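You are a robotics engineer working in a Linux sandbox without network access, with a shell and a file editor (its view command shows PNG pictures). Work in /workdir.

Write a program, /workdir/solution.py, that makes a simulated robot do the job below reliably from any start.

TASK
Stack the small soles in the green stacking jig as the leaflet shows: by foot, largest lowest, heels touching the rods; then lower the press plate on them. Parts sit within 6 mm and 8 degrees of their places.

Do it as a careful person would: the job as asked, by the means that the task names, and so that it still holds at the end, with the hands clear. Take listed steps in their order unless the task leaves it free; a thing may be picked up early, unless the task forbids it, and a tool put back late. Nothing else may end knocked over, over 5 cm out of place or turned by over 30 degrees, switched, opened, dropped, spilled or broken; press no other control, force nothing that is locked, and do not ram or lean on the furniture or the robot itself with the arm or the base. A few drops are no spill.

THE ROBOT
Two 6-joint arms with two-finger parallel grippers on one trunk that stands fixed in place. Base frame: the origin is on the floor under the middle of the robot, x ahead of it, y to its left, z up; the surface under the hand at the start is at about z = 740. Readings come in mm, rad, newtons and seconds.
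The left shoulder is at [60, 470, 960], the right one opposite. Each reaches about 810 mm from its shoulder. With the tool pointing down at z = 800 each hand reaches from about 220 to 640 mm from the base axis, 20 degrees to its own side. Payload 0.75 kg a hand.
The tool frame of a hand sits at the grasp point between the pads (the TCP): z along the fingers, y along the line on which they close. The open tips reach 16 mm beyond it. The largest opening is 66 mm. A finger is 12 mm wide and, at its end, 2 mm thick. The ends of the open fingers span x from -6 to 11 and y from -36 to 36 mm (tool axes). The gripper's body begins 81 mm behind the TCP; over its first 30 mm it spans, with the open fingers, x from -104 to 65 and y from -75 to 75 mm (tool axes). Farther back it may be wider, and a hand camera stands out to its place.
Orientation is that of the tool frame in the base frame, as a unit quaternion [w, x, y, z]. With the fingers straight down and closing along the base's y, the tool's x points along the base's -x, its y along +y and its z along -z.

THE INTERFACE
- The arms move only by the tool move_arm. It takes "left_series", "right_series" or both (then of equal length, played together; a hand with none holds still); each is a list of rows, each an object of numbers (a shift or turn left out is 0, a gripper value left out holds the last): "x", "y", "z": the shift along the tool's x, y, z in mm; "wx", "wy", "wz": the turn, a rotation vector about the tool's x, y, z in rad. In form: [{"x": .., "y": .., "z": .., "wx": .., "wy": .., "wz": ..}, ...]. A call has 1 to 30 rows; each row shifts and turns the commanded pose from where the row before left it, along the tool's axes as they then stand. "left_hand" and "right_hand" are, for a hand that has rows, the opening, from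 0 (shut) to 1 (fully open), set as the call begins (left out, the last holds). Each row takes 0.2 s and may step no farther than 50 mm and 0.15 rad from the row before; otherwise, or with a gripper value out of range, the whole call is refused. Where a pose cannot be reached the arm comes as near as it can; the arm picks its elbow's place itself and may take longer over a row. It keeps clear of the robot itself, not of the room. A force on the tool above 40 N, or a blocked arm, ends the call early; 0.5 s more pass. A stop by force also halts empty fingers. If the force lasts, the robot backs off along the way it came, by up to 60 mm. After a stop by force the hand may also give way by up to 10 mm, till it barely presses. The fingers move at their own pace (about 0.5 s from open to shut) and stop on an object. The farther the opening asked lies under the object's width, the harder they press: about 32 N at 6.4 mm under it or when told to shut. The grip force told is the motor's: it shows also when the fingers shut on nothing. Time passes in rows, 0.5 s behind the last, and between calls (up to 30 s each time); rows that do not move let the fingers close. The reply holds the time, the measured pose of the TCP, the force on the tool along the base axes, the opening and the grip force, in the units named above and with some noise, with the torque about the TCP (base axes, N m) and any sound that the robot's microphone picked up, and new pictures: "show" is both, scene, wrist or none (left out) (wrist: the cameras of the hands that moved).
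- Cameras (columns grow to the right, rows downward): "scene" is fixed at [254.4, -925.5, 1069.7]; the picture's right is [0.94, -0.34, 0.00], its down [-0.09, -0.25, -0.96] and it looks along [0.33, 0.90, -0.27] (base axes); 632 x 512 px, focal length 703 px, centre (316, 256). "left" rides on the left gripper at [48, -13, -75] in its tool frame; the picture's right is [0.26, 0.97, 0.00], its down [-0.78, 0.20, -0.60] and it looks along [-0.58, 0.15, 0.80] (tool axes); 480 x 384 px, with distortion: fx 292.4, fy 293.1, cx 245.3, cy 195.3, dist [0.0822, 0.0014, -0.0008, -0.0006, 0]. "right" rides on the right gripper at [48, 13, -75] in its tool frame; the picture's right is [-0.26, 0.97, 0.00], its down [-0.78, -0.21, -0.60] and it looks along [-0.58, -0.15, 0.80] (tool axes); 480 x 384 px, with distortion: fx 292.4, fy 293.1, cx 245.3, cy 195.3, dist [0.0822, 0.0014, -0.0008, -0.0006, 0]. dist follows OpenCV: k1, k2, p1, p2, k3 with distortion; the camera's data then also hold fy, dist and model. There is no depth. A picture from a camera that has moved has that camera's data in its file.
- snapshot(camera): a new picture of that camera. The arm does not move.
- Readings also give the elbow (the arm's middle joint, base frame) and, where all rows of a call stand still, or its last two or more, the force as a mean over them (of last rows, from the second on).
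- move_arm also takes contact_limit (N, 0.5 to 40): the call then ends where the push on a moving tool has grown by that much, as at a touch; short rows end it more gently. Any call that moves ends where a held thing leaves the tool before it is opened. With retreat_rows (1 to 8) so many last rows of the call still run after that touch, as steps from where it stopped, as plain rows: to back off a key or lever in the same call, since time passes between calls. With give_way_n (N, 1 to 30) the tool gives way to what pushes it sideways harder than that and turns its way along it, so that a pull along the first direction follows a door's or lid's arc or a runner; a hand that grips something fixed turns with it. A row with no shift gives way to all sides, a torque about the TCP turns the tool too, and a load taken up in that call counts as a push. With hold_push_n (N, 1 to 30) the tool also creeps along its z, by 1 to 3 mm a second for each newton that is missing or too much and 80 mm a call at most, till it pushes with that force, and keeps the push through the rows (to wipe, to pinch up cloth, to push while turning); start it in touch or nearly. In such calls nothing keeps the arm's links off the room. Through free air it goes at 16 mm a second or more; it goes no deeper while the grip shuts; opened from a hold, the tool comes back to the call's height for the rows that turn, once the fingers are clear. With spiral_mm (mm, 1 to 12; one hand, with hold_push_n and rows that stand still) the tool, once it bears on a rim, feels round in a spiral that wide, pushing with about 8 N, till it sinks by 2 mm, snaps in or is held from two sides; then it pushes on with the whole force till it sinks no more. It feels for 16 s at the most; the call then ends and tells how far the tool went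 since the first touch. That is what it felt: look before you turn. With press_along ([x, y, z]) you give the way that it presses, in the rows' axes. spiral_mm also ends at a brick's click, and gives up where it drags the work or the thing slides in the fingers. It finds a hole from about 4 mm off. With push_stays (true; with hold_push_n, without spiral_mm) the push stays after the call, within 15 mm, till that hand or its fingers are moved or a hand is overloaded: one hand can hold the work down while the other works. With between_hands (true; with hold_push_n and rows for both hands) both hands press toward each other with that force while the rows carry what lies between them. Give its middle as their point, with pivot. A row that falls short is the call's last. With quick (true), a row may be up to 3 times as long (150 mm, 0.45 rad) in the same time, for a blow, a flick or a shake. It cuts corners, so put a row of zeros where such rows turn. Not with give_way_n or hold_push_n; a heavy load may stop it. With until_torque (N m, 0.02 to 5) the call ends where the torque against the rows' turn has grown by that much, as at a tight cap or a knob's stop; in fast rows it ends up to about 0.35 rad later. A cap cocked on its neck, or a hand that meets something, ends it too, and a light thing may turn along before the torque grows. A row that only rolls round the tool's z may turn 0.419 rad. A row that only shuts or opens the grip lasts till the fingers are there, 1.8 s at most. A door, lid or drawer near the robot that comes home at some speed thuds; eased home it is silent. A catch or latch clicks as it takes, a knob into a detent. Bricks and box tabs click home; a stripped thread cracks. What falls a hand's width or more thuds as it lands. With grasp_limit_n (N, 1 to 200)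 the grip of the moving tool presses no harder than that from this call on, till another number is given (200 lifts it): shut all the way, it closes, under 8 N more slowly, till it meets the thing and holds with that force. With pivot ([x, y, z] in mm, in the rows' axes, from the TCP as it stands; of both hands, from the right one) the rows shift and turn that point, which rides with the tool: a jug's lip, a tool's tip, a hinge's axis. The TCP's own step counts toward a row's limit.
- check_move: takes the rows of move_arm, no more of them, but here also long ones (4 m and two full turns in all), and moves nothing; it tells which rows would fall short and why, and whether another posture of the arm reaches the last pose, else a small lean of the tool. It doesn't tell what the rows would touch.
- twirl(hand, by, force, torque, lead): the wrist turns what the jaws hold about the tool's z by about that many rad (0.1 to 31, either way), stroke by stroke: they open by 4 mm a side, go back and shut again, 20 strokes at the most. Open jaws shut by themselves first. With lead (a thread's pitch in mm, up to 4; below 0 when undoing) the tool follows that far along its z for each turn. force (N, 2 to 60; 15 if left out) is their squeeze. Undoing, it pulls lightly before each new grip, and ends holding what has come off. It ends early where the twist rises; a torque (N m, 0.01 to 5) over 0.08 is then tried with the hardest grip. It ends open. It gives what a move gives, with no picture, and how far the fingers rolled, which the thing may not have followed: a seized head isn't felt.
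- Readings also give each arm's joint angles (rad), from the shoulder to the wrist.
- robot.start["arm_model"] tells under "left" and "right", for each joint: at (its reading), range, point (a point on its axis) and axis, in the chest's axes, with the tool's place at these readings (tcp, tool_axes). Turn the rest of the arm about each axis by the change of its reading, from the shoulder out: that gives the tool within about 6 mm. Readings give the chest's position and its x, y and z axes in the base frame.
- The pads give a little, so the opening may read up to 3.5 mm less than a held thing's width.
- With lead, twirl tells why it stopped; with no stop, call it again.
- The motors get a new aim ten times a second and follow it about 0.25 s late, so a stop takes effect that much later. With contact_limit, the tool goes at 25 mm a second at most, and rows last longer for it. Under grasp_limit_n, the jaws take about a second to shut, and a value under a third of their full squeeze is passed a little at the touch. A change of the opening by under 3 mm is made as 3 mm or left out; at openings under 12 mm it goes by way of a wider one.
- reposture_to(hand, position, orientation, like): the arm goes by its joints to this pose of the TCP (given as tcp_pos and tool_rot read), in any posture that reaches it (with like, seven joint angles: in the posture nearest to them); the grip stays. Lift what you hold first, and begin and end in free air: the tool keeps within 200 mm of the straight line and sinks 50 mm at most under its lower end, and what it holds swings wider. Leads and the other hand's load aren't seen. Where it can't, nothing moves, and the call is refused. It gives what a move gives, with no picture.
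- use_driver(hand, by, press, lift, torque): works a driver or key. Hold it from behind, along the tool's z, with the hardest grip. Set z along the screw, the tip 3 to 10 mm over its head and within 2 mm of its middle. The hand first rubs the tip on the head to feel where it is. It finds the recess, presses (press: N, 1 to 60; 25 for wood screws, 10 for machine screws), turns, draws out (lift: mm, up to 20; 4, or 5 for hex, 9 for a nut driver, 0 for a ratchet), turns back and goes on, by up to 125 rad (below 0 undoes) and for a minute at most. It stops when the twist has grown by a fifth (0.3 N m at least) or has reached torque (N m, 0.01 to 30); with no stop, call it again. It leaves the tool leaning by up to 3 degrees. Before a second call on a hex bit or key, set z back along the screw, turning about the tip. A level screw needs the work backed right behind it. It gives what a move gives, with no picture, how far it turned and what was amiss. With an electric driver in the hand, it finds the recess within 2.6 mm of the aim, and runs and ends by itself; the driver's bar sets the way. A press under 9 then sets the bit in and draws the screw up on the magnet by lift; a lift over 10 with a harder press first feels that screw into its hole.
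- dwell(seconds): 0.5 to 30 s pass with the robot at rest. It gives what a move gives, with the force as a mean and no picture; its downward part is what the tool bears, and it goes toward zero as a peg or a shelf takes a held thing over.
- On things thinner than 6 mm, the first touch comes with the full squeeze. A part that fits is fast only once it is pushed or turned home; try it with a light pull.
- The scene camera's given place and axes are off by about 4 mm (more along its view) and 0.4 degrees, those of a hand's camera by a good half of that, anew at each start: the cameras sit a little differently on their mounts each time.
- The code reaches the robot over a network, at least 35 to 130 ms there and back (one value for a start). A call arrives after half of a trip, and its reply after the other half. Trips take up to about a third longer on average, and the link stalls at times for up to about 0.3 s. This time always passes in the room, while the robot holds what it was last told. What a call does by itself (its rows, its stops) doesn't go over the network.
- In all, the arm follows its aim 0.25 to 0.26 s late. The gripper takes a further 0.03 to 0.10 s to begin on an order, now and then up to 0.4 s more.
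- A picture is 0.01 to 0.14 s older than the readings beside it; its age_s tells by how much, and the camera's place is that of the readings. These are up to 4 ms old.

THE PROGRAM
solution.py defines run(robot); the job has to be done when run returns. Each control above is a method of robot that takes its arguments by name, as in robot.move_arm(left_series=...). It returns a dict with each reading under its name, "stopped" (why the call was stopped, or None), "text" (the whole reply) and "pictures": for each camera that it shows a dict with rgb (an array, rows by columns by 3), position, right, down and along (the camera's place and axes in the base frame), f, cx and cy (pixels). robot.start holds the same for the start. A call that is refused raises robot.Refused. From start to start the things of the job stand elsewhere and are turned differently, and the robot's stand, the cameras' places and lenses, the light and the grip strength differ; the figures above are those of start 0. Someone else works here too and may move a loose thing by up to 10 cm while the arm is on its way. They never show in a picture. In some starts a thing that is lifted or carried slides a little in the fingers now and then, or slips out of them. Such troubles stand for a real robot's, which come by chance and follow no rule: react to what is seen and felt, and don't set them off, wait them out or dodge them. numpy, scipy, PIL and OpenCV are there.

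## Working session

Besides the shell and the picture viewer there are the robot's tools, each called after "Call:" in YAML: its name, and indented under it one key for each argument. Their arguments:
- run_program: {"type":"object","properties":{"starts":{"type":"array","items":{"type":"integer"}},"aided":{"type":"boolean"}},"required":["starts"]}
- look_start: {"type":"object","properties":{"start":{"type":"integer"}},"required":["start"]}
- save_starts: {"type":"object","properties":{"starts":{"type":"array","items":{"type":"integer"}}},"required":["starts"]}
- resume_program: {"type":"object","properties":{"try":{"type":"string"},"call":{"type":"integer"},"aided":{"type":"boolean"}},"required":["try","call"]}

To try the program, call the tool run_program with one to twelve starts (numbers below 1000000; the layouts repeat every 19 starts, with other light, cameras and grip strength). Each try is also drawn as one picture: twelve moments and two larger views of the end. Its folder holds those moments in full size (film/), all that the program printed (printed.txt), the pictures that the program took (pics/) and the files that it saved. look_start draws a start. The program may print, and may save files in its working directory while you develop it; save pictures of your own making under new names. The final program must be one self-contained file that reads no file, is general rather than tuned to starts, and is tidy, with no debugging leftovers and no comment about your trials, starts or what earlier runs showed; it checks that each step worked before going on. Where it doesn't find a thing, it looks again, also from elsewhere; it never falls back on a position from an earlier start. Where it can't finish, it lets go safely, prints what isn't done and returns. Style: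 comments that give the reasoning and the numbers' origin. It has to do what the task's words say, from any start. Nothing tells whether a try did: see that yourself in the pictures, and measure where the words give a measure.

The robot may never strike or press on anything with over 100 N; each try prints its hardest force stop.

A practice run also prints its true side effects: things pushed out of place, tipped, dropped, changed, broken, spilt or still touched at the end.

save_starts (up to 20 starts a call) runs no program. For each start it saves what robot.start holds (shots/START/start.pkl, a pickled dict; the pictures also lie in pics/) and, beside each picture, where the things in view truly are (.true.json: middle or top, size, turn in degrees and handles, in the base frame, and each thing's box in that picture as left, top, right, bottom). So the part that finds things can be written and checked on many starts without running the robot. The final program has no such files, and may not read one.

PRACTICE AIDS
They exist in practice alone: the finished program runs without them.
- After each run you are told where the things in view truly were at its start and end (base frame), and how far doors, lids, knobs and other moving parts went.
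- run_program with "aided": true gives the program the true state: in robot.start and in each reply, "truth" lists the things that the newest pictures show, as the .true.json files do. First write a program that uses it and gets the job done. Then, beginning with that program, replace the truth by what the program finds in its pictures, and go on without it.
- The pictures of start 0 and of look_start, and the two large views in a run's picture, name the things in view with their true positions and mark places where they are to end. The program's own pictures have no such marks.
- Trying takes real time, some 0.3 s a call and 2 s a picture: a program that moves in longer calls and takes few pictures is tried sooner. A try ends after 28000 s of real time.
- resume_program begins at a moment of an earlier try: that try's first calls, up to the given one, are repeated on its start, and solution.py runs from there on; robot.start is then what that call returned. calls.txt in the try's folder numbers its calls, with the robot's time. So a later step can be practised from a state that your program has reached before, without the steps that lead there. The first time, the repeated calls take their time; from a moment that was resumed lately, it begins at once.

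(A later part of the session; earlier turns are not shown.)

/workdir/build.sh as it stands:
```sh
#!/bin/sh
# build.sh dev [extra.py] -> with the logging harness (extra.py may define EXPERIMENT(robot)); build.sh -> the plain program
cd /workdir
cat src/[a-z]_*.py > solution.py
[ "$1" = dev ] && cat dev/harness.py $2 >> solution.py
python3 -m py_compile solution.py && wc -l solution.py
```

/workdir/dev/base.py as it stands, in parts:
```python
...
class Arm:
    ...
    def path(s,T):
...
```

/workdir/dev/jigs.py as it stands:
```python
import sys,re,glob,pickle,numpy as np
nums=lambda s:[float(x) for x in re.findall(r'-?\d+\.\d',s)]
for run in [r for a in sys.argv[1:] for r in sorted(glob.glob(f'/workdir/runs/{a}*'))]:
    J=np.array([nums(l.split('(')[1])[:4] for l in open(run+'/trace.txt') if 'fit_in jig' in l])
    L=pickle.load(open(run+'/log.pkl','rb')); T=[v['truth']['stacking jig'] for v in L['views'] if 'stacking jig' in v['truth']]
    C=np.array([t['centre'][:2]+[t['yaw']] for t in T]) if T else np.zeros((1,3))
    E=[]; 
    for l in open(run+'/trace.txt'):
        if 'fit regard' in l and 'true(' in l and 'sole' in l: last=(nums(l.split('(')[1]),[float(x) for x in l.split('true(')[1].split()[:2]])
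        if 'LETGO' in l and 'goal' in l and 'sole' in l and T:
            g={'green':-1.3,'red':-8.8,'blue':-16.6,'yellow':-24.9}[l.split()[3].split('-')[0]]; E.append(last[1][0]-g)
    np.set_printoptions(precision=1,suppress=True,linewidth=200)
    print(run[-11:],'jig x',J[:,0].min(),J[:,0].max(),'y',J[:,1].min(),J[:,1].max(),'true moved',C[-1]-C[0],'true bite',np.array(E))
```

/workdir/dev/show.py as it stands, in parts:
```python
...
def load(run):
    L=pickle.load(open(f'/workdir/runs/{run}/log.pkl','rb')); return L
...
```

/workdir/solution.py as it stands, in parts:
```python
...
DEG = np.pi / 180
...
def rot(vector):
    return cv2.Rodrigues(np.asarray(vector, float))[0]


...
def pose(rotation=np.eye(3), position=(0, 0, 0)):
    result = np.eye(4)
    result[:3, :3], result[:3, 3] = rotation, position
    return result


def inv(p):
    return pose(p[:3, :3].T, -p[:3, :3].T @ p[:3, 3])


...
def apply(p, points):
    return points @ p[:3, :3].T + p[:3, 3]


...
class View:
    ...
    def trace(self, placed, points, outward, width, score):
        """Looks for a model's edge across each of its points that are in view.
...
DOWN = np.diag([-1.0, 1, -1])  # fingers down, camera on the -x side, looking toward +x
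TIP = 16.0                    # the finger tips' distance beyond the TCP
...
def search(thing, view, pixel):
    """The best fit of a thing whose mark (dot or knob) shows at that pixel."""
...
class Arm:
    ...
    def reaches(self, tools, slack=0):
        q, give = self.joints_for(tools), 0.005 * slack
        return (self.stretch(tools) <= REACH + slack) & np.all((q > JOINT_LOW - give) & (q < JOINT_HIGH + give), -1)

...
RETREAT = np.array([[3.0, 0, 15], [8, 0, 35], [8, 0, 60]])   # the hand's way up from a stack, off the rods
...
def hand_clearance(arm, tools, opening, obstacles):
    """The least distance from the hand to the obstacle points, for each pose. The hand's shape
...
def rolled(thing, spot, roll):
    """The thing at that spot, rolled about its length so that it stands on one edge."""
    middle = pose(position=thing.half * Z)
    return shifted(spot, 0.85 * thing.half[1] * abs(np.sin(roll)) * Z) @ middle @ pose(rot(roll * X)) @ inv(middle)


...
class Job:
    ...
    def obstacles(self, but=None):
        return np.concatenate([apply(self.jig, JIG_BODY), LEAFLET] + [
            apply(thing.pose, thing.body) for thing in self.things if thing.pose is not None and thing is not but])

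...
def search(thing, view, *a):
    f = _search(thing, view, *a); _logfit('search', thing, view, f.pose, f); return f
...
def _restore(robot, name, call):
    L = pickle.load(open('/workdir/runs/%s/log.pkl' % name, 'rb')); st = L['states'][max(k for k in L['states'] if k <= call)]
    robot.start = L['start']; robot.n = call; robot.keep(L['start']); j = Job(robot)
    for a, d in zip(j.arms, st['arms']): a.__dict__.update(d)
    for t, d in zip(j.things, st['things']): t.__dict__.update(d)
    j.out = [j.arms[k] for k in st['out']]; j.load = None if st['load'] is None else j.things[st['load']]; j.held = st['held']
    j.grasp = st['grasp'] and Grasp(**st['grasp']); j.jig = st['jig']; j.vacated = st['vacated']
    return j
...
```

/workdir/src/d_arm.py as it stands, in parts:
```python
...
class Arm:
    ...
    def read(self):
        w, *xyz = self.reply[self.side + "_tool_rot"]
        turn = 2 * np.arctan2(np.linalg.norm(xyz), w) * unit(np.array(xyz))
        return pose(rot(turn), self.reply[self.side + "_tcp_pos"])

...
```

```bash
cd /workdir; cp -r src src_028; python3 dev/sum.py 028; python3 dev/rolls.py 027 028; python3 dev/jigs.py 028; awk '$1>=78 && $1<=96' runs/027_start81/trace.txt | cut -c1-190
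```

```text
028_start76 gL:r> gL:lr-9 =(-1,-2,-2°) gR:l> gR:r {143 slide 5 0 -1 1 0 -1 s1.00} =(-1,-2,-2°) rL:r> rL:lB =(-1,-0,0°) rR:l> rR:r rR:r =(-1,0,0°) bL:lB =(-1,-1,-0°) bR:l> bR:r =(1,2,1°) yL:lB =(-2,-1,-0°) yR:r =(-2,0,0°) pP:rB =(1,1,0°)
028_start79 gL:r> gL:l =(-1,-0,-1°) gR:l> gR:r [165 the green-dot right sole cannot be put there as it is held] =(-1,0,-1°) gR:r [201 the green-dot right sole cannot be put there as it is held] =(-1,0,-1°) gR:rr6 =(-1,-1,-2°) rL:r> rL:l =(-1,0,-0°) rR:l> rR:rB rR:rB =(-1,-1,-1°) bL:lr-3 =(-1,-1,-1°) bR:l> bR:rB =(-1,-2,-3°) yL:l =(-1,-1,-0°) yR:rB =(-2,0,-0°) pP:rB =(1,1,0°)
028_start82 gL:r> gL:l =(-0,-1,-0°) gR:l> gR:rr6 =(-1,2,2°) rL:r> rL:l [204 the red-dot left sole is no longer where it was] rL:l =(-1,-1,-0°) rR:l> rR:rB =(-1,-1,-1°) bL:l {354 slide 1 0 2 0 0 -1 s0.74} =(-1,0,1°) bR:l> bR:rB =(1,2,1°) yL:l =(-1,-1,-0°) yR:rB =(-2,-1,-1°) pP:rB =(1,-1,0°)
028_start86 gL:r> gL:l {90 slide 6 0 0 0 -0 1 s0.90} =(-1,-1,-1°) gR:l gR:l {145 slide 5 -0 -1 -0 -0 -1 s0.95} gR:l gR:l gR:lr-12 gR:l [245 the fingers did not close on the green-dot right sole] =(-1,-1,-1°) gR:r> {271 slide 0 -0 -6 0 -0 -0 s1.00} gR:l gR:lr-12 =(-1,0,1°) rL:r> rL:l =(-1,0,0°) rR:l> [397 the left arm has no free way] rR:l> rR:lBr-6 =(-0,-0,0°) bL:l =(-1,-0,-0°) bR:lB =(-1,1,2°) yL:l =(-0,0,0°) yR:rBr3 =(-1,0,-0°) pP:rB> pP:lB =(-0,1,-0°)
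028_start92 gL:r> {64 slide 0 -0 -2 -1 0 8 s1.00} gL:l gL:l [113 the green-dot left sole cannot be put there as it is held] gL:lr-6 =(-0,0,-1°) gR:l> gR:r =(-1,-1,-0°) rL:r> rL:lB =(-1,1,1°) rR:l> {293 slide 5 0 -2 1 -0 4 s1.00} rR:r =(-1,-0,-0°) bL:lB =(-1,-1,-0°) bR:l> bR:r =(-0,0,0°) yL:lB =(-2,-1,0°) yR:r =(-2,0,0°) pP:rB =(-1,1,0°)
028_start93 gL:r> gL:l [73 the green-dot left sole is no longer where it was] gL:l =(-1,0,0°) gR:l> gR:r =(-1,1,1°) rL:r> rL:l =(1,-2,-0°) rR:l> rR:r =(-1,1,1°) bL:l =(-0,-1,-0°) bR:lB =(-1,-0,1°) yL:l =(-1,0,-0°) yR:r =(-2,2,2°) pP:rB =(1,1,0°)
-20 -10.5 2 letgo [ -1.3  -2.3   6.7   0.3 -12.2  -0.6] final [ 0.2 -3.1 -1.3] sd [1.  3.8 2.1] max [1.2 6.9 3.4]
-10.5 -4.5 3 letgo [-2.7 -0.3  3.  -0.3 -6.9  0.1] final [-0.9 -0.7 -0.9] sd [0.2 1.1 0.9] max [1.2 2.2 2.1]
-4.5 -2 1 letgo [-1.8 -0.7  5.6 -0.1 -3.2 -0.6] final [-0.8 -0.8 -1. ] sd [0. 0. 0.] max [0.8 0.8 1. ]
-2 2 50 letgo [-2.5  0.2 -0.1 -0.   0.   0.1] final [-0.9 -0.2 -0.1] sd [0.9 1.3 1. ] max [2.3 3.7 2.8]
2 4.5 3 letgo [-3.1  1.5  3.9  0.2  3.2 -0.3] final [-0.6  1.1  1.4] sd [0.8 0.9 1.2] max [1.1 2.2 2.6]
4.5 20 3 letgo [-4.2  0.4  1.3 -0.1  5.7 -0.2] final [-1.  -1.1 -0.6] sd [0.5 1.9 1.5] max [1.5 2.9 1.9]
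foot 1 27 [-2.2  0.3  0.4 -0.   0.   0. ] [-0.8 -0.7 -0.3] [0.8 1.  0.7]
foot -1 23 [-2.9 -0.  -0.7 -0.   0.   0.2] [-0.9  0.3  0.2] [0.9 1.5 1.1]
028_start76 jig x -0.6 0.2 y -0.4 0.5 true moved [0. 0. 0.] true bite [-1.7 -3.7 -1.2 -1.2 -1.2 -1.4 -0.4 -2.1 -2.1]
028_start79 jig x -0.3 0.4 y -0.5 0.8 true moved [0. 0. 0.] true bite [-1.7 -3.7 -0.2 -0.2 -1.2 -1.4 -2.4 -2.1 -3.1]
028_start82 jig x -0.4 0.4 y -0.1 0.5 true moved [0. 0. 0.] true bite [-1.7 -1.7 -2.2 -2.2 -1.4  0.6 -2.1 -3.1]
028_start86 jig x -0.2 0.6 y -0.3 0.5 true moved [0. 0. 0.] true bite [-2.7 -2.7 -1.7 -2.2 -1.2 -1.4 -2.4 -2.1 -1.1]
028_start92 jig x -0.5 -0.2 y -0.6 -0.1 true moved [0. 0. 0.] true bite [-0.7 -1.7 -2.2 -1.2 -2.4  0.6 -2.1 -1.1]
028_start93 jig x -1.0 0.1 y -0.3 0.4 true moved [0. 0. 0.] true bite [-1.7 -2.7 -0.2 -1.2  0.6 -3.4 -0.1 -3.1]
 78   156       mv l descend [-193.   10.   48.] miss [-0.   0.3 -2.3] [ 0.1  0.3 -0.1] F [1.2, -1.0, 2.4] o 65.9 st502
 79   157       mv l descend [-193.   10.   39.] miss [ 0.6  1.  -0.1] [-0.3 -0.1  0.3] F [0.7, 0.6, 0.9] o 65.9 st502
 80   158       mv l descend [-193.   10.   32.] miss [ 2.2 -0.8  0.2] [-0.1 -0.4  0. ] F [-2.6, 3.8, 1.2] o 65.9 st501
 81   158    fit track green-dot left sole v28 n74 s1.00 sc66 (-193.5 -19.8 -15.1 y-90.6 r0.2 p-0.1) d(-0.3 0.2 0.1 y-0.2 r0.0 p0.1) true(-193 -20 -14.5 y-90 t0)
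 82   160       mv l descend [-193.   10.   25.] miss [-0.2  1.5 -0.9] [ 0.3 -0.   0.1] F [0.1, -0.5, 0.9] o 65.9 st501
 83   161       mv l descend [-193.   10.   18.] miss [-0.5  0.9  0. ] [0.2 0.1 0.1] F [-3.1, 3.1, 1.9] o 65.9 st501
 84   162       mv l descend [-193.   10.   12.] miss [-0.1 -1.6 -0.2] [ 0.   0.2 -0.2] F [-2.0, 2.4, 1.5] o 65.9 st501
 85   163       mv l descend [-193.   10.    6.] miss [-0.   0.6  0.7] [-0.  -0.   0.2] F [-0.3, -0.5, 1.1] o 65.9 st501
 87   167       mv l pick [-193.   10.   51.] miss [-1.6  1.9 -2.8] [ 0.2  0.1 -0.1] F [0.7, -0.4, -3.0] o 35.1 st503
 88   167    fit regard green-dot left sole v29 n42 s0.95 sc38 (-195.3 -19.3 28.3 y-90.3 r-0.1 p-0.5) d(1.5 -0.1 1.3 y0.3 r-0.2 p-0.5) true(-196 -20 28.5 y-91 t0)
 91   183       mv l travel [-8. 54. 49.] miss [ 3.4 -3.6  6. ] [-0.8 -0.7  0.1] F [0.9, -1.1, 0.6] o 35.0 st595
 92   183    fit regard green-dot left sole v30 n40 s0.98 sc36 (32.0 49.2 33.5 y-0.6 r-1.3 p2.4) d(4.5 -0.2 -1.3 y-0.6 r-0.0 p3.7) true(31 49 33.5 y-1 t2)
 92   183 TROUBLE the green-dot left sole cannot be put there as it is held
 94   186       mv l recover [-4. 51. 79.] miss [-1.2  2.4 -6.1] [0.5 0.5 0.1] F [7.5, -5.5, -0.7] o 35.0 st594
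 95   187       mv l recover [-6. 53. 98.] miss [-0.2  0.4 -0.2] [ 0.1  0.1 -0.1] F [4.0, -3.5, -1.6] o 35.0 st594
 96   187    fit regard green-dot left sole v31 n41 s0.98 sc32 (28.9 51.7 76.4 y-0.6 r-1.9 p0.1) d(-1.8 -0.1 -0.7 y0.1 r-0.0 p-1.1) true(30 52 76.5 y-1 t2)
```

```bash
cd /workdir && awk '$1>=108 && $1<=330' runs/028_start86/trace.txt | grep -v "mv . descend\|fit search\|fit level\|fit_in" | cut -c1-185
```

```text
108   199       mv l travel [ 31. 210. 131.] miss [ 2.6  1.9 -2.2] [0.1 0.3 0.1] F [5.2, -2.1, 0.0] o 66.0 st478
109   199    fit track green-dot right sole v32 n138 s0.99 sc111 (11.4 193.3 -5.4 y-2.7 r0.0 p-0.2) d(0.5 -0.3 0.3 y-0.1 r0.0 p-0.2) true(11 194 -5.5 y-3 t0)
109   199 PLAN green-dot right sole left F x-28 lean10/0 roll0 goal
110   202       mv l travel [-19. 194.  76.] miss [-1.  -6.   3.8] [-0.  -0.3 -0.2] F [0.7, -0.2, 1.2] o 66.0 st479
112   204    fit track green-dot right sole v33 n73 s1.00 sc67 (11.5 193.7 -5.7 y-2.7 r0.0 p-0.1) d(0.0 0.4 -0.2 y0.0 r0.0 p-0.0) true(11 194 -5.5 y-3 t0)
116   208    fit track green-dot right sole v34 n72 s1.00 sc66 (11.5 193.5 -5.6 y-2.8 r-0.0 p0.0) d(0.0 -0.2 0.0 y-0.0 r-0.0 p0.1) true(11 194 -5.5 y-3 t0)
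122   216       mv l pick [-19. 194.  61.] miss [ 0.2 -1.2 -3.4] [ 0.4  0.3 -0.1] F [0.9, 0.1, -2.7] o 35.0 st477
123   216    fit regard green-dot right sole v35 n42 s1.00 sc39 (14.1 192.0 38.5 y-3.2 r0.4 p-0.4) d(2.5 -0.3 2.8 y-0.4 r0.0 p-0.7) true(14 192 39.5 y-3 t0)
124   221       mv l travel [-174.   -3.   35.] miss [-1.1  2.6  2.6] [-0.2 -0.1  0. ] F [-0.9, 0.8, 1.1] o 35.0 st536
125   221    fit regard green-dot right sole v36 n39 s0.95 sc35 (-175.0 33.3 18.5 y89.9 r-0.1 p0.8) d(0.8 -0.0 0.0 y-0.1 r-0.1 p0.5) true(-175 33 19.5 y90 t1)
126   223       mv l lay [-173.   -4.   15.] miss [ 2.3 -2.6  1.3] [-0.  -0.1 -0.1] F [-3.5, 5.2, 0.0] o 35.0 st537
127   224       mv l lay [-173.   -4.    3.] miss [-0.9  0.2  1.5] [ 0.1 -0.2  0.1] F [0.6, -0.1, 4.2] o 35.0 st537
127   224 LETGO green-dot right sole relay (0.2 0.9 -0.4 y0.1 r-0.2 p-0.1)
129   228       mv l let_go [-175.   -3.   63.] miss [-1.4 -0.5 -1.1] [ 0.3  0.  -0.2] F [1.4, -1.6, -2.3] o 66.0 st539
130   230       mv l travel [-162.   93.  108.] miss [ 0.9  1.9 -3.7] [ 0.2 -0.1  0.3] F [3.3, -3.8, -2.2] o 66.0 st457
131   230    fit track green-dot right sole v37 n131 s0.94 sc102 (-175.0 29.6 -15.5 y90.5 r-0.6 p0.7) d(-0.4 1.0 -1.5 y0.5 r-0.6 p0.7) true(-175 30 -14.5 y91 t0)
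131   230 PLAN green-dot right sole left F x-28 lean10/0 roll0 goal
132   233       mv l travel [-174.   -1.   67.] miss [-6.9 -4.2  3.1] [-0.3 -0.  -0.1] F [0.1, -0.1, 1.4] o 66.0 st535
134   235    fit track green-dot right sole v38 n71 s1.00 sc60 (-175.1 29.9 -15.9 y90.5 r-0.5 p0.5) d(0.4 0.2 -0.3 y-0.0 r0.1 p-0.2) true(-175 30 -14.5 y91 t0)
138   239    fit track green-dot right sole v39 n68 s1.00 sc63 (-175.2 29.9 -15.7 y90.4 r-0.6 p0.4) d(0.0 0.1 0.2 y-0.1 r-0.0 p-0.1) true(-175 30 -14.5 y91 t0)
144   247       mv l pick [-175.   -1.   51.] miss [-1.8  1.7 -3.2] [0.2 0.3 0.3] F [2.3, -2.8, -2.1] o 34.7 st534
145   247    fit regard green-dot right sole v40 n40 s0.95 sc37 (-177.2 36.9 25.4 y90.5 r-0.3 p-0.6) d(5.2 -0.1 -0.7 y-0.2 r-0.0 p-0.7) true(-178 36 25.5 y91 t1)
147   259       mv l travel [-202.   64.   39.] miss [ 1.  -2.1  0.1] [ 0.1 -0.2 -0.5] F [0.2, -0.9, 0.6] o 34.7 st411
148   259    fit regard green-dot right sole v41 n40 s0.98 sc37 (-191.1 27.3 15.7 y-75.6 r0.2 p1.1) d(0.5 -0.0 -0.4 y-0.1 r0.0 p1.1) true(-191 28 15.5 y-75 t1)
149   260       mv l lay [-202.   65.   19.] miss [1.  0.9 1.3] [-0.1 -0.2  0.1] F [1.0, -0.4, 1.8] o 34.7 st406
150   262       mv l lay [-202.   65.    7.] miss [ 1.3 -0.9  2.9] [-0.3  0.   0.2] F [-2.2, 4.4, 4.6] o 34.7 st406
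150   262 LETGO green-dot right sole relay (1.3 1.1 1.1 y0.2 r-0.1 p-0.3)
152   266       mv l let_go [-200.   64.   69.] miss [-0.2  0.4 -0.4] [-0.1  0.3 -0.2] F [0.2, -0.7, -3.2] o 65.7 st411
153   268       mv l travel [-211.    3.  121.] miss [-0.8 -2.4  1.3] [ 0.2  0.1 -0. ] F [0.9, 0.2, 1.4] o 65.7 st413
154   268    fit track green-dot right sole v42 n140 s1.00 sc106 (-191.2 30.8 -15.4 y-74.1 r-1.0 p-0.0) d(-0.6 1.0 -1.4 y0.9 r-1.0 p-0.0) true(-191 30 -14.5 y-74 t0)
154   268 PLAN green-dot right sole left F x-28 lean10/0 roll0 goal
155   271       mv l travel [-200.   60.   66.] miss [ 0.6  2.8 -0.7] [-0.3 -0.3  0.2] F [0.2, -0.3, 1.5] o 65.7 st416
157   273    fit track green-dot right sole v43 n65 s0.97 sc55 (-190.9 30.8 -16.0 y-74.3 r0.2 p0.1) d(0.1 -0.0 -0.4 y-0.2 r0.2 p0.1) true(-191 30 -14.5 y-74 t0)
161   276    fit track green-dot right sole v44 n70 s0.97 sc61 (-190.8 30.7 -15.5 y-74.3 r0.1 p0.6) d(0.2 0.1 0.6 y-0.0 r-0.0 p0.5) true(-191 30 -14.5 y-74 t0)
167   285       mv l pick [-200.   60.   52.] miss [-2.2  2.2 -1.1] [0.3 0.2 0.4] F [0.5, -1.4, -3.6] o 35.0 st416
168   285    fit regard green-dot right sole v45 n38 s0.95 sc33 (-192.5 27.9 31.0 y-76.0 r0.4 p0.9) d(5.0 -1.1 2.8 y-2.1 r0.4 p-0.0) true(-192 28 31.5 y-76 t0)
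169   287       mv l travel [-202.   64.   35.] miss [ 0.8 -2.1  0.8] [-0.   0.2 -0.3] F [-0.8, -0.4, 1.5] o 35.0 st409
170   287    fit regard green-dot right sole v46 n40 s0.98 sc38 (-191.4 27.6 16.9 y-75.4 r-0.2 p0.3) d(0.3 0.0 0.0 y-0.1 r-0.0 p0.2) true(-191 28 17.5 y-75 t1)
171   288       mv l lay [-202.   65.   15.] miss [ 1.2 -1.2  0.3] [-0.1 -0.3 -0.1] F [0.5, -0.5, 0.6] o 35.0 st407
172   289       mv l lay [-202.   65.    3.] miss [-0.   1.1  3.1] [-0.4 -0.   0.2] F [0.2, -0.1, 5.8] o 35.0 st407
172   289 LETGO green-dot right sole relay (-0.9 0.3 1.3 y0.2 r-0.1 p-0.4)
174   293       mv l let_go [-203.   67.   63.] miss [ 1.5  1.8 -1.1] [0.1 0.  0.5] F [-0.6, 0.6, -3.0] o 59.2 st409
176   297       mv l travel [-211.    3.  121.] miss [-1.1  2.   0.8] [ 0.   0.3 -0.2] F [-0.5, 0.3, 2.4] o 66.0 st413
177   297    fit track green-dot right sole v47 n140 s1.00 sc109 (-192.0 31.8 -15.6 y-74.3 r-0.8 p-0.0) d(-1.8 0.5 -1.6 y0.7 r-0.8 p-0.0) true(-192 31 -14.5 y-74 t0)
177   297 PLAN green-dot right sole left F x-28 lean10/0 roll0 goal
178   300       mv l travel [-201.   61.   66.] miss [-0.6 -0.4 -0.1] [-0.2 -0.1  0.3] F [0.6, -0.8, 1.7] o 66.0 st415
180   302    fit track green-dot right sole v48 n71 s0.93 sc59 (-191.8 32.0 -16.0 y-74.5 r0.2 p0.4) d(-0.1 -0.1 -0.3 y-0.2 r0.2 p0.3) true(-192 31 -14.5 y-74 t0)
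184   306    fit track green-dot right sole v49 n69 s0.97 sc60 (-191.9 31.9 -15.6 y-74.5 r0.2 p0.6) d(0.1 -0.0 0.4 y-0.0 r-0.0 p0.2) true(-192 31 -14.5 y-74 t0)
190   314       mv l pick [-201.   61.   52.] miss [ 0.   1.6 -1.7] [0.4 0.5 0.3] F [0.8, -0.4, -3.6] o 35.0 st415
191   314    fit regard green-dot right sole v50 n39 s0.95 sc37 (-190.4 29.5 30.8 y-73.1 r-0.5 p1.3) d(4.4 0.3 3.5 y1.1 r-0.2 p0.2) true(-191 30 31.5 y-72 t0)
192   316       mv l travel [-201.   64.   34.] miss [-0.8  0.7 -0.6] [-0.1 -0.   0.1] F [-1.8, 1.1, 0.2] o 35.0 st408
193   316    fit regard green-dot right sole v51 n40 s0.98 sc38 (-192.8 30.8 15.4 y-74.9 r-0.0 p-0.1) d(-0.1 -0.0 -0.1 y-0.0 r-0.1 p-0.0) true(-193 32 15.5 y-74 t1)
194   317       mv l lay [-201.   64.   14.] miss [ 0.4 -0.2 -0.1] [0.  0.1 0.2] F [-2.0, 3.5, 1.5] o 35.0 st408
195   319       mv l lay [-201.   64.    2.] miss [ 0.8 -1.2  2. ] [-0.3 -0.1 -0.2] F [-1.4, 2.7, 8.9] o 35.0 st408
195   319 LETGO green-dot right sole relay (1.5 0.3 0.2 y-0.2 r0.0 p-0.3)
197   322       mv l let_go [-201.   63.   62.] miss [1.1 1.2 0.2] [-0.1 -0.2 -0.2] F [1.1, -0.2, -3.4] o 66.0 st412
198   324       mv l travel [-211.    3.  121.] miss [-4.  -2.5 -0.2] [-0.1  0.  -0. ] F [0.0, -0.4, 2.3] o 66.0 st413
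199   324    fit track green-dot right sole v52 n140 s1.00 sc109 (-191.5 30.2 -15.3 y-74.7 r-0.8 p-0.1) d(-0.1 0.5 -1.3 y0.3 r-0.8 p-0.1) true(-191 30 -14.5 y-75 t0)
199   324 PLAN green-dot right sole left F x-28 lean10/0 roll0 goal
200   327       mv l travel [-200.   60.   66.] miss [ 3.5 -0.5  2.3] [-0.3 -0.3  0.2] F [-0.5, 0.0, 1.9] o 66.0 st416
202   329    fit track green-dot right sole v53 n73 s0.96 sc62 (-191.0 29.9 -15.8 y-74.9 r0.2 p0.3) d(0.5 0.2 -0.3 y-0.2 r0.2 p0.3) true(-191 30 -14.5 y-75 t0)
206   333    fit track green-dot right sole v54 n66 s0.96 sc60 (-191.5 29.8 -15.5 y-74.8 r0.2 p0.5) d(-0.1 -0.5 0.3 y0.0 r-0.0 p0.3) true(-191 30 -14.5 y-75 t0)
212   342       mv l pick [-200.   59.   52.] miss [-1.8  3.1 -4.1] [0.5 0.2 0.3] F [2.2, -2.5, -3.4] o 35.0 st417
213   342    fit regard green-dot right sole v55 n41 s0.98 sc37 (-193.4 33.5 25.8 y-74.5 r0.0 p1.5) d(-0.4 -0.0 0.8 y0.0 r-0.1 p0.4) true(-193 34 26.5 y-74 t1)
216   358       mv l travel [ -6. -52.  53.] miss [ 0.4 -2.2  6. ] [-0.4 -0.5  0. ] F [-4.9, 5.9, 0.1] o 35.0 st594
217   358    fit regard green-dot right sole v56 n44 s0.96 sc39 (24.9 -59.1 40.0 y0.1 r-12.8 p-4.4) d(-1.2 -0.4 -0.8 y-0.1 r-0.0 p-0.4) true(25 -56 40.5 y0 t13)
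218   360       mv l stack [-32. -51.  49.] miss [ 0.1  1.1 -4.6] [0.1 0.3 0. ] F [5.1, -4.3, -3.1] o 35.0 st586
223   364    fit regard green-dot right sole v57 n46 s1.00 sc41 (-3.7 -56.0 9.4 y0.7 r-12.3 p-0.8) d(0.1 0.3 1.1 y0.3 r-0.1 p-1.1) true(-4 -54 9.5 y1 t12)
228   369 LETGO green-dot right sole goal (0.4 -3.1 9.6 y0.8 r-12.5 p-1.5)
230   372       mv l let_go [-22. -53.  89.] miss [ 2.3  2.3 -1.8] [ 0.2 -0.1  0.2] F [0.0, 0.2, -2.9] o 59.2 st596
232   376       mv l travel [ 28.  -3. 125.] miss [-0.3  2.4 -5. ] [ 0.2  0.2 -0. ] F [5.5, -4.2, -1.0] o 66.0 st578
233   376    fit track green-dot right sole v58 n132 s0.94 sc115 (-0.1 -60.4 -0.4 y-3.4 r0.8 p-0.1) d(0.7 -6.9 -0.4 y-3.4 r0.8 p-0.1) true(0 -60 -0.5 y-4 t0)
233   376 PLAN green-dot right sole left F x-28 lean10/0 roll-12 goal
234   380       mv l travel [-31. -57.  87.] miss [-5.1 -5.2 -2.5] [-0.1  0.  -0.5] F [-4.3, 4.5, 0.6] o 66.0 st596
236   381    fit track green-dot right sole v59 n56 s1.00 sc47 (0.3 -60.1 -0.5 y-3.5 r0.9 p0.0) d(0.3 0.4 -0.1 y-0.2 r0.1 p0.2) true(0 -60 -0.5 y-4 t0)
240   386    fit track green-dot right sole v60 n67 s0.96 sc52 (0.5 -60.1 -0.3 y-3.7 r0.7 p0.2) d(0.2 -0.0 0.2 y-0.2 r-0.2 p0.2) true(0 -60 -0.5 y-4 t0)
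245   392 TROUBLE the fingers did not close on the green-dot right sole
248   397       mv l recover [-31. -60.  56.] miss [-3.3 -0.9 -4.7] [ 0.5  0.4 -0.3] F [1.4, -0.5, -1.6] o 66.0 st594
249   399       mv l recover [-34. -61.  76.] miss [-1.3  1.1 -3.5] [ 0.4  0.5 -0.1] F [7.0, -7.4, -1.2] o 66.0 st594
250   401       mv l travel [ -9.   1. 244.] miss [ 1.1  4.6 -1.1] [ 0.1 -0.3  0.3] F [4.8, -3.3, 0.2] o 66.0 st541
252   404       mv l travel [ 24.  77. 133.] miss [ 1.8 -0.8  4.5] [-0.3 -0.1  0.1] F [1.1, -0.1, 0.9] o 66.0 st530
253   404    fit track green-dot left sole v62 n131 s0.94 sc101 (-1.9 53.0 -0.5 y-0.5 r0.7 p-0.3) d(0.6 0.5 0.4 y0.2 r0.7 p-0.3) true(-2 53 -0.5 y-1 t0)
253   404 CHECK green-dot left sole ok (-1.0 -0.9 -0.9 y-0.7 r0.0 p-0.0) jig (0.4 0.1 0.0 y0.1 r0.0 p-0.0)
254   406       mv l travel [ 20. -42. 128.] miss [-5.5 -4.1  0.2] [ 0.  -0.1 -0.7] F [0.0, -0.4, 0.3] o 66.0 st558
255   406    fit track green-dot right sole v63 n131 s0.94 sc107 (4.3 -89.3 -0.7 y-12.2 r1.1 p0.1) d(-0.3 0.1 1.0 y-0.2 r1.1 p0.1) true(5 -89 -0.5 y-12 t0)
255   406 PLAN green-dot right sole right F x-28 lean15/0 roll9 relay(-192.0 30.0 -14.0 y90.0 r0.0 p-0.0)
257   418       mv l park [-262.  349.  266.] miss [ 0.3 -2.4 -1.8] [-0.2 -0.1  0.2] F [3.6, -1.0, 0.3] o 66.0 st345
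258   425       mv r travel [-27. -85.  85.] miss [-2.2  0.9  1.9] [-0.1 -0.2  0.6] F [-6.4, -6.3, 0.0] o 66.0 st590
260   426    fit track green-dot right sole v64 n77 s0.95 sc56 (4.4 -89.4 -1.1 y-11.9 r1.0 p0.1) d(0.1 -0.2 -0.4 y0.3 r-0.1 p0.1) true(5 -89 -0.5 y-12 t0)
264   431    fit track green-dot right sole v65 n76 s0.97 sc58 (4.3 -89.3 -1.1 y-11.9 r1.0 p0.3) d(-0.1 0.2 -0.0 y0.0 r0.0 p0.2) true(5 -89 -0.5 y-12 t0)
270   439       mv r pick [-27. -86.  70.] miss [-0.  -0.6 -0.5] [ 0.1  0.2 -0.1] F [2.2, 2.7, -2.2] o 35.0 st589
271   439    fit regard green-dot right sole v66 n50 s1.00 sc44 (5.1 -87.5 41.5 y-11.8 r10.0 p0.0) d(0.5 -0.0 -6.3 y0.3 r-0.1 p-0.5) true(5 -89 42.5 y-11 t7)
273   454       mv r travel [-192.   -2.   45.] miss [-3.1  0.9  0. ] [ 0.1 -0.3  0.3] F [0.9, 1.9, 0.9] o 35.0 st569
274   454    fit regard green-dot right sole v67 n51 s1.00 sc44 (-195.1 30.9 15.4 y90.4 r-0.4 p0.6) d(-0.1 0.0 -0.8 y0.1 r-0.1 p0.7) true(-195 31 16.5 y91 t3)
275   455       mv r lay [-192.   -3.   25.] miss [ 2.6 -1.6  0.5] [-0.2 -0.2 -0.1] F [0.7, 1.8, 1.0] o 35.0 st566
276   456       mv r lay [-192.   -3.   13.] miss [ 1.2 -0.9  1.7] [0.2 0.1 0.2] F [-1.9, -3.5, 5.1] o 35.0 st566
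276   456 LETGO green-dot right sole relay (-0.7 -1.0 -0.2 y0.2 r0.1 p-0.2)
278   460       mv r let_go [-193.   -4.   71.] miss [-1. -1. -1.] [-0.1  0.2  0.5] F [-1.4, 0.2, -1.7] o 66.0 st568
279   467       mv r park [-259. -491.  266.] miss [-2.1  0.4 -2.9] [ 0.2  0.  -0.4] F [2.4, 0.0, 0.3] o 66.0 st343
280   471       mv l travel [-212.    5.  121.] miss [ 0.7 -4.2  1.2] [-0.1  0.3 -0.1] F [0.4, 0.0, 1.3] o 66.0 st411
281   471    fit track green-dot right sole v68 n140 s1.00 sc110 (-190.0 29.9 -15.6 y90.2 r1.1 p0.1) d(-0.1 -2.0 -1.6 y0.2 r1.1 p0.1) true(-190 29 -14.5 y90 t0)
281   471 PLAN green-dot right sole left F x-28 lean10/0 roll0 goal
282   479       mv l travel [-189.   -1.   66.] miss [ 2.5  3.9 -0.1] [-0.3 -0.3  0.4] F [0.0, -0.8, 1.7] o 66.0 st530
284   481    fit track green-dot right sole v69 n80 s0.99 sc67 (-190.0 29.0 -15.8 y90.4 r0.0 p0.1) d(-1.0 0.2 0.0 y0.2 r0.0 p0.1) true(-190 29 -14.5 y90 t0)
288   485    fit track green-dot right sole v70 n67 s0.99 sc61 (-190.1 28.7 -15.6 y90.4 r-0.0 p0.1) d(-0.3 0.1 0.2 y0.0 r-0.1 p-0.1) true(-190 29 -14.5 y90 t0)
294   493       mv l pick [-189.   -2.   51.] miss [ 0.3 -0.4 -2.1] [ 0.3  0.3 -0.1] F [0.2, -0.3, -3.3] o 35.3 st529
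295   493    fit regard green-dot right sole v71 n43 s0.98 sc38 (-191.1 31.7 29.8 y94.0 r-0.3 p0.1) d(3.4 1.2 2.2 y3.6 r-0.6 p0.3) true(-192 32 31.5 y94 t0)
296   494       mv l travel [-192.   -4.   35.] miss [ 0.1 -0.2  0.9] [-0.5 -0.1  0.2] F [-1.7, 1.6, 0.7] o 35.3 st529
297   494    fit regard green-dot right sole v72 n43 s1.00 sc40 (-192.0 30.0 16.7 y90.1 r-0.1 p0.8) d(0.4 -0.0 0.1 y-0.1 r0.0 p0.3) true(-193 30 17.5 y91 t0)
298   496       mv l lay [-192.   -5.   15.] miss [ 0.8 -0.1  1.2] [-0.2  0.  -0. ] F [-1.8, 3.9, 1.2] o 35.3 st530
299   497       mv l lay [-192.   -5.    3.] miss [ 0.6 -0.4  1.9] [ 0.1 -0.3  0.1] F [-2.2, 2.5, 3.2] o 35.3 st530
299   497 LETGO green-dot right sole relay (-0.3 -0.7 -0.1 y0.1 r-0.3 p-0.1)
301   501       mv l let_go [-191.   -5.   65.] miss [-1.2  0.1  0.7] [ 0.6  0.1 -0.2] F [0.3, -1.5, -2.5] o 59.2 st533
303   505       mv l travel [-180.   93.  108.] miss [ 2.5  2.5 -0.2] [-0.  -0.1  0.5] F [3.9, -4.2, -1.7] o 66.0 st444
304   505    fit track green-dot right sole v73 n131 s0.94 sc104 (-191.5 28.7 -15.7 y90.7 r-0.4 p0.8) d(-1.3 -0.5 -1.7 y0.7 r-0.4 p0.8) true(-192 30 -14.5 y91 t0)
304   505 PLAN green-dot right sole left F x-28 lean10/0 roll0 goal
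305   508       mv l travel [-191.   -2.   66.] miss [-1.6 -0.8  1.6] [ 0.   0.  -0.3] F [0.3, -0.7, 1.2] o 66.0 st527
307   510    fit track green-dot right sole v74 n74 s1.00 sc62 (-191.8 29.2 -15.9 y90.6 r-0.4 p0.6) d(0.4 0.3 -0.1 y-0.1 r0.0 p-0.2) true(-192 30 -14.5 y91 t0)
311   514    fit track green-dot right sole v75 n71 s1.00 sc63 (-191.5 29.2 -15.7 y90.5 r-0.4 p0.5) d(0.1 -0.3 0.2 y-0.1 r-0.1 p-0.1) true(-192 30 -14.5 y91 t0)
317   522       mv l pick [-191.   -1.   51.] miss [ 0.9  0.3 -0.7] [-0.2 -0.2  0.1] F [2.7, -3.4, -3.4] o 35.0 st525
318   522    fit regard green-dot right sole v76 n41 s0.95 sc39 (-190.2 31.0 29.7 y89.9 r-0.4 p0.0) d(1.6 -0.5 1.2 y-0.8 r0.2 p-0.7) true(-191 31 30.5 y90 t0)
319   529       mv l travel [ -9. -52.  53.] miss [-2.3  0.  -0.5] [ 0.3  0.  -0. ] F [-3.4, 3.2, -0.1] o 35.0 st595
320   529    fit regard green-dot right sole v77 n42 s1.00 sc34 (21.5 -55.8 34.3 y0.2 r-12.2 p-4.0) d(-0.7 0.1 0.3 y0.2 r-0.1 p-0.6) true(22 -53 34.5 y0 t12)
321   530       mv l stack [-35. -51.  49.] miss [-1.4 -0.8 -4.3] [ 0.3  0.4 -0.4] F [4.1, -5.2, -3.0] o 35.0 st587
326   534    fit regard green-dot right sole v78 n42 s1.00 sc37 (-4.0 -55.3 7.0 y-0.2 r-12.1 p0.1) d(0.3 -0.0 -0.1 y-0.1 r0.1 p0.1) true(-3 -53 6.5 y0 t12)
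```

```bash
cd /workdir && ./build.sh dev >/dev/null && cat > /tmp/feas.py <<'EOF'
import sys,pickle; sys.path.insert(0,'/workdir')
import solution as S
from solution import *
np.set_printoptions(precision=1,suppress=True,linewidth=200)
class R:
    start=None
    def keep(s,r): pass
for run,call,idx in (('028_start86',200,1),('028_start79',150,1),('028_start92',100,0),('027_start81',80,0)):
    job=S._restore(R(),run,call); t=job.things[idx]; obs=job.obstacles(t); beside=obs[apply(inv(t.goal),obs)[:,2]>4]
    for arm in job.arms:
        print(run,t.name,arm.side)
        for x in (-28,-31,-34):
            out=[]
            for lean in (0,2.5,5,7.5,10,12.5,15):
                rotation = rot(-lean*DEG * Y) @ rot(np.pi * Z) @ DOWN
                g=pose(rotation,np.array([x,0,5+6*np.sin(lean*DEG)])-TIP*rotation[:,2])
                for roll in sorted(range(-24,25),key=abs):
                    tool=rolled(t,t.goal,roll*DEG)@g
                    if arm.reaches(tool):
                        rooms=[hand_clearance(arm,(pose(position=s)@tool)[None],o,beside)[0] for o,s in[(35,(-3,0,0)),(66,(-3,0,0))]+[(66,s) for s in RETREAT]]
                        out.append('l%g r%d %.0f/%.0f/%.0f'%(lean,roll,rooms[0],rooms[1],min(rooms[2:]))); break
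            print('  ',x,' | '.join(out))
EOF
python3 /tmp/feas.py; grep -h "fit regard" runs/02[3789]*/trace.txt | grep -c . ; cat > /tmp/sl.py <<'EOF'
import re,glob,numpy as np
nums=lambda s:[float(x) for x in re.findall(r'-?\d+\.\d',s)]
D={}
for f in glob.glob('/workdir/runs/02[0378]*/trace.txt'):
    key=None
    for l in open(f):
        w=l.split()
        if w[2]=='PLAN': key=(w[3],re.search(r' ([FU] x-?\d+)',l).group(1)[2:] if ' x-' in l else 'ball') if 'sole' in l else None; tot=np.zeros(6); first=True
        if key and w[2]=='fit' and w[3]=='regard':
            d=np.array(nums(l.split(' d(')[1].split(')')[0])); tot+=d
            if first: D.setdefault(key+('first',),[]).append(d); first=False
        if key and w[2]=='LETGO': D.setdefault(key+('all',),[]).append(tot.copy())
np.set_printoptions(precision=1,suppress=True,linewidth=200)
for k in sorted(D):
    a=np.array(D[k]); print(k,len(a),'x pct',np.percentile(a[:,0],[10,50,90]),'z',np.percentile(a[:,2],[10,50,90]),'pitch',np.percentile(a[:,5],[10,50,90]))
EOF
python3 /tmp/sl.py
```

```text
028_start86 green-dot right sole left
   -28 l0 r-20 18/18/26 | l2.5 r-17 16/16/22 | l5 r-14 11/11/19 | l7.5 r-12 7/7/15 | l10 r-9 2/2/11 | l12.5 r-7 0/0/8 | l15 r-5 -4/-4/6
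   -31 l0 r-19 17/17/23 | l2.5 r-16 13/13/20 | l5 r-13 8/8/16 | l7.5 r-11 4/4/12 | l10 r-8 -0/-0/8 | l12.5 r-6 -3/-3/6 | l15 r-4 -7/-7/5
   -34 l0 r-18 14/14/20 | l2.5 r-15 10/10/17 | l5 r-13 5/5/13 | l7.5 r-10 1/1/9 | l10 r-8 -2/-2/5 | l12.5 r-5 -6/-6/5 | l15 r-3 -8/-8/5
028_start86 green-dot right sole right
   -28 l5 r23 13/13/21 | l7.5 r20 9/9/18 | l10 r18 5/5/14 | l12.5 r15 1/1/11 | l15 r13 -4/-4/7
   -31 l5 r22 11/10/18 | l7.5 r20 6/6/15 | l10 r17 2/2/11 | l12.5 r15 -2/-2/8 | l15 r12 -5/-5/4
   -34 l2.5 r24 11/11/19 | l5 r21 8/7/15 | l7.5 r19 3/3/12 | l10 r16 -1/-1/8 | l12.5 r14 -4/-4/5 | l15 r12 -6/-5/1
028_start79 green-dot right sole left
   -28 l10 r-24 1/1/9 | l12.5 r-22 -4/-4/5 | l15 r-20 -7/-7/1
   -31 l10 r-24 -2/-2/6 | l12.5 r-21 -6/-6/2 | l15 r-19 -10/-10/-2
   -34 l10 r-23 -5/-5/3 | l12.5 r-20 -8/-8/-1 | l15 r-18 -12/-12/-5
028_start79 green-dot right sole right
   -28 l0 r13 20/20/26 | l2.5 r10 16/16/23 | l5 r8 12/12/20 | l7.5 r5 8/8/18 | l10 r3 4/4/14 | l12.5 r0 -0/-0/10 | l15 r0 -5/-5/6
   -31 l0 r12 17/17/23 | l2.5 r10 13/13/20 | l5 r7 9/9/17 | l7.5 r4 5/5/16 | l10 r2 1/1/12 | l12.5 r0 -3/-3/8 | l15 r0 -8/-8/5
   -34 l0 r11 14/14/20 | l2.5 r9 10/10/17 | l5 r6 6/6/15 | l7.5 r4 2/2/13 | l10 r1 -2/-2/10 | l12.5 r0 -6/-6/7 | l15 r0 -8/-8/5
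028_start92 green-dot left sole left
   -28 l0 r-18 20/20/26 | l2.5 r-15 16/16/23 | l5 r-12 12/12/20 | l7.5 r-10 8/8/16 | l10 r-7 4/4/14 | l12.5 r-5 -0/-0/11 | l15 r-2 -5/-5/7
   -31 l0 r-17 17/17/23 | l2.5 r-14 13/13/20 | l5 r-12 9/9/17 | l7.5 r-9 5/5/14 | l10 r-6 1/1/12 | l12.5 r-4 -3/-3/9 | l15 r-2 -7/-7/5
   -34 l0 r-16 14/14/20 | l2.5 r-13 10/10/17 | l5 r-11 6/6/14 | l7.5 r-8 2/2/11 | l10 r-6 -2/-2/9 | l12.5 r-3 -6/-6/7 | l15 r-1 -8/-8/5
028_start92 green-dot left sole right
   -28 l5 r24 10/10/18 | l7.5 r21 6/6/14 | l10 r19 1/1/10 | l12.5 r16 -3/-3/6 | l15 r14 -8/-8/2
   -31 l5 r23 8/8/15 | l7.5 r20 3/3/11 | l10 r18 -2/-2/7 | l12.5 r16 -6/-6/3 | l15 r13 -9/-9/-1
   -34 l5 r22 5/5/12 | l7.5 r19 0/0/8 | l10 r17 -4/-4/4 | l12.5 r15 -9/-9/-0 | l15 r13 -11/-11/-4
027_start81 green-dot left sole left
   -28 l0 r-3 20/21/28 | l2.5 r0 16/16/26 | l5 r0 12/12/22 | l7.5 r0 8/8/18 | l10 r0 4/4/14 | l12.5 r0 -0/-0/10 | l15 r0 -5/-5/6
   -31 l0 r-2 17/18/25 | l2.5 r0 13/13/23 | l5 r0 9/9/19 | l7.5 r0 5/5/15 | l10 r0 1/1/12 | l12.5 r0 -3/-3/8 | l15 r0 -8/-8/5
   -34 l0 r-1 14/15/24 | l2.5 r0 10/10/21 | l5 r0 6/6/17 | l7.5 r0 2/2/13 | l10 r0 -2/-2/10 | l12.5 r0 -6/-6/7 | l15 r0 -8/-8/5
027_start81 green-dot left sole right
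   -28 
   -31 
   -34 
638
('blue-dot', 'ball', 'all') 14 x pct [-2.8 -1.1 -0.7] z [-2.6  0.4  1.8] pitch [-1.6  0.2  1.1]
('blue-dot', 'ball', 'first') 14 x pct [-2.  -0.6  0.1] z [-2.4 -0.1  1.1] pitch [-1.  -0.3  0.3]
('blue-dot', 'x-23', 'all') 50 x pct [-0.6  0.8  4. ] z [-0.7  1.2  2.5] pitch [-1.7 -0.7  1.2]
('blue-dot', 'x-23', 'first') 50 x pct [-0.7  0.1  1.3] z [-0.5  1.4  2.2] pitch [-0.9 -0.5 -0.1]
('blue-dot', 'x-36', 'all') 1 x pct [9.7 9.7 9.7] z [1.2 1.2 1.2] pitch [1. 1. 1.]
('blue-dot', 'x-36', 'first') 1 x pct [9.2 9.2 9.2] z [3. 3. 3.] pitch [2.3 2.3 2.3]
('green-dot', 'x-28', 'all') 99 x pct [-1.5  0.4  4.1] z [-2.2  0.6  2.5] pitch [-0.8  0.1  2.2]
('green-dot', 'x-28', 'first') 99 x pct [-1.6  0.3  2.3] z [-1.3  0.7  2.3] pitch [-0.5  0.   0.5]
('green-dot', 'x-42', 'all') 1 x pct [7.6 7.6 7.6] z [-0.7 -0.7 -0.7] pitch [0.1 0.1 0.1]
('green-dot', 'x-42', 'first') 1 x pct [7.7 7.7 7.7] z [-0.6 -0.6 -0.6] pitch [-0.3 -0.3 -0.3]
('red-dot', 'ball', 'all') 12 x pct [-2.5 -1.6  0.2] z [-1.7  0.3  2.3] pitch [-1.4  0.2  1.8]
('red-dot', 'ball', 'first') 12 x pct [-1.8 -0.8  0.7] z [-1.9 -0.8  1.2] pitch [-0.8 -0.5  0.1]
('red-dot', 'x-26', 'all') 76 x pct [-1.3  0.6  2.8] z [-0.8  0.8  3.3] pitch [-2.3 -0.4  1.9]
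('red-dot', 'x-26', 'first') 76 x pct [-1.6  0.3  2. ] z [-0.7  1.   2.5] pitch [-0.9 -0.3  0.3]
('red-dot', 'x-39', 'all') 1 x pct [4.5 4.5 4.5] z [2.8 2.8 2.8] pitch [-0.4 -0.4 -0.4]
('red-dot', 'x-39', 'first') 1 x pct [4.1 4.1 4.1] z [2.9 2.9 2.9] pitch [-0.8 -0.8 -0.8]
('yellow-dot', 'ball', 'all') 12 x pct [-2.3 -1.7 -0.2] z [-3.1 -1.2  1.4] pitch [-1.2  0.2  1. ]
('yellow-dot', 'ball', 'first') 12 x pct [-2.  -1.2 -0. ] z [-3.  -1.4  0.9] pitch [-1.8 -0.5  0.2]
('yellow-dot', 'x-21', 'all') 34 x pct [-2.7  1.2  3.2] z [-1.7  1.4  3.6] pitch [-2.7 -1.7  1.4]
('yellow-dot', 'x-21', 'first') 34 x pct [-3.4  0.7  2.3] z [-1.7  1.2  3. ] pitch [-1.8 -0.9  0.3]
```

```bash
cd /workdir && cat > dev/drift.py <<'EOF'
# how far each sole truly moved after its last ok check
import pickle,glob,sys,re,numpy as np
out=[]
for r in [r for a in sys.argv[1:] for r in sorted(glob.glob(f'/workdir/runs/{a}*'))]:
    L=pickle.load(open(r+'/log.pkl','rb')); ok={}
    for l in open(r+'/trace.txt'):
        w=l.split()
        if w[2]=='CHECK' and 'ok' in w and 'sole' in w: ok[' '.join(w[3:6])]=int(w[0])
    for n,c in ok.items():
        T=[v['truth'][n] for v in L['views'] if v['n']>=c-2 and n in v['truth']]
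        if T: d=np.subtract(T[-1]['centre'],T[0]['centre']); out.append((np.hypot(*d[:2]),r.split('/')[-1],n,d.tolist(),T[-1]['yaw']-T[0]['yaw']))
out.sort(reverse=True); print(len(out)); [print(o) for o in out[:10]]
EOF
python3 dev/drift.py 017 019 020 023 027 028
```

```text
264
(np.float64(3.0), '019_start34', 'red-dot right sole', [3.0, 0.0, 0.0], 0.0)
(np.float64(3.0), '019_start34', 'green-dot right sole', [3.0, 0.0, 0.0], 0.0)
(np.float64(3.0), '019_start21', 'red-dot right sole', [3.0, 0.0, 0.0], 0.0)
(np.float64(3.0), '019_start21', 'green-dot right sole', [3.0, 0.0, 0.0], 0.0)
(np.float64(2.8284271247461903), '028_start92', 'green-dot left sole', [2.0, 2.0, 0.0], 1.0)
(np.float64(2.8284271247461903), '028_start76', 'green-dot right sole', [2.0, 2.0, 0.0], 2.0)
(np.float64(2.23606797749979), '028_start93', 'red-dot right sole', [2.0, -1.0, 0.0], -1.0)
(np.float64(2.23606797749979), '028_start93', 'green-dot right sole', [2.0, 1.0, 0.0], 0.0)
(np.float64(2.23606797749979), '019_start24', 'green-dot right sole', [1.0, 2.0, 0.0], 0.0)
(np.float64(2.23606797749979), '017_start11', 'red-dot left sole', [2.0, -1.0, 0.0], 0.0)
```

```bash
cd /workdir && cat > /tmp/dr.py <<'EOF'
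import pickle,sys,numpy as np
for r,n in (('028_start92','green-dot left sole'),('028_start76','green-dot right sole'),('028_start93','green-dot right sole'),('028_start93','red-dot right sole'),('019_start34','green-dot right sole'),('019_start21','green-dot right sole')):
    L=pickle.load(open(f'/workdir/runs/{r}/log.pkl','rb')); last=None; ev=[]
    lines=open(f'/workdir/runs/{r}/trace.txt').read().splitlines()
    ok=max(int(l.split()[0]) for l in lines if 'CHECK '+n in l)
    for v in L['views']:
        t=v['truth'].get(n)
        if t and v['n']>=ok-2:
            c=(*t['centre'][:2],t['yaw'])
            if last and c!=last[1]:
                print(r,n,last,'->',v['n'],c,[l[:3]+l[9:90] for l in lines if last[0]<=int(l.split()[0])<=v['n'] and ('LETGO' in l or 'PLAN' in l)])
            last=(v['n'],c)
EOF
python3 /tmp/dr.py
```

```text
028_start92 green-dot left sole (265, (539.0, 24.0, -91.0)) -> 274 (540.0, 25.0, -91.0) ['270 LETGO red-dot left sole goal (-3.1 2.5 -1.5 y-0.4 r0.4 p1.2)']
028_start92 green-dot left sole (371, (540.0, 25.0, -91.0)) -> 379 (541.0, 26.0, -90.0) ['375 LETGO blue-dot left sole goal (-3.2 0.5 -1.6 y-0.1 r0.1 p-0.4)']
028_start76 green-dot right sole (287, (538.0, -85.0, -92.0)) -> 295 (539.0, -84.0, -91.0) ['291 LETGO red-dot right sole goal (-0.5 2.4 2.8 y0.0 r0.6 p1.1)', '295 PLAN red-dot right sole right F x-26 lean2/0 roll0 goal']
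028_start76 green-dot right sole (302, (539.0, -84.0, -91.0)) -> 309 (539.0, -83.0, -90.0) []
028_start76 green-dot right sole (485, (539.0, -83.0, -90.0)) -> 494 (540.0, -83.0, -90.0) ['489 LETGO yellow-dot right sole goal (-3.4 -1.1 -3.4 y-0.0 r-0.2 p0.6)']
028_start93 green-dot right sole (272, (488.0, -33.0, -89.0)) -> 280 (489.0, -32.0, -89.0) ['276 LETGO red-dot right sole goal (-1.4 0.0 1.4 y0.0 r0.4 p-1.5)']
028_start93 green-dot right sole (414, (489.0, -32.0, -89.0)) -> 423 (490.0, -32.0, -89.0) ['418 LETGO yellow-dot right sole goal (-3.1 0.6 -1.9 y0.4 r0.2 p0.1)']
028_start93 red-dot right sole (346, (481.0, -33.0, -89.0)) -> 355 (482.0, -35.0, -90.0) ['351 LETGO blue-dot right sole goal (-4.2 0.8 -6.5 y-0.3 r0.2 p-0.7)']
028_start93 red-dot right sole (414, (482.0, -35.0, -90.0)) -> 423 (483.0, -34.0, -90.0) ['418 LETGO yellow-dot right sole goal (-3.1 0.6 -1.9 y0.4 r0.2 p0.1)']
019_start34 green-dot right sole (283, (438.0, -33.0, -90.0)) -> 289 (441.0, -33.0, -90.0) ['284 LETGO blue-dot right sole goal (-4.5 -0.6 1.5 y-0.2 r-5.8 p0.2)']
019_start21 green-dot right sole (238, (488.0, -82.0, -88.0)) -> 243 (489.0, -82.0, -88.0) ['239 LETGO red-dot right sole goal (-2.4 -0.2 0.0 y-0.1 r0.3 p-0.0)']
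019_start21 green-dot right sole (307, (489.0, -82.0, -88.0)) -> 313 (491.0, -82.0, -88.0) ['308 LETGO blue-dot right sole goal (-4.0 0.3 0.6 y-0.1 r0.2 p-0.2)']
```

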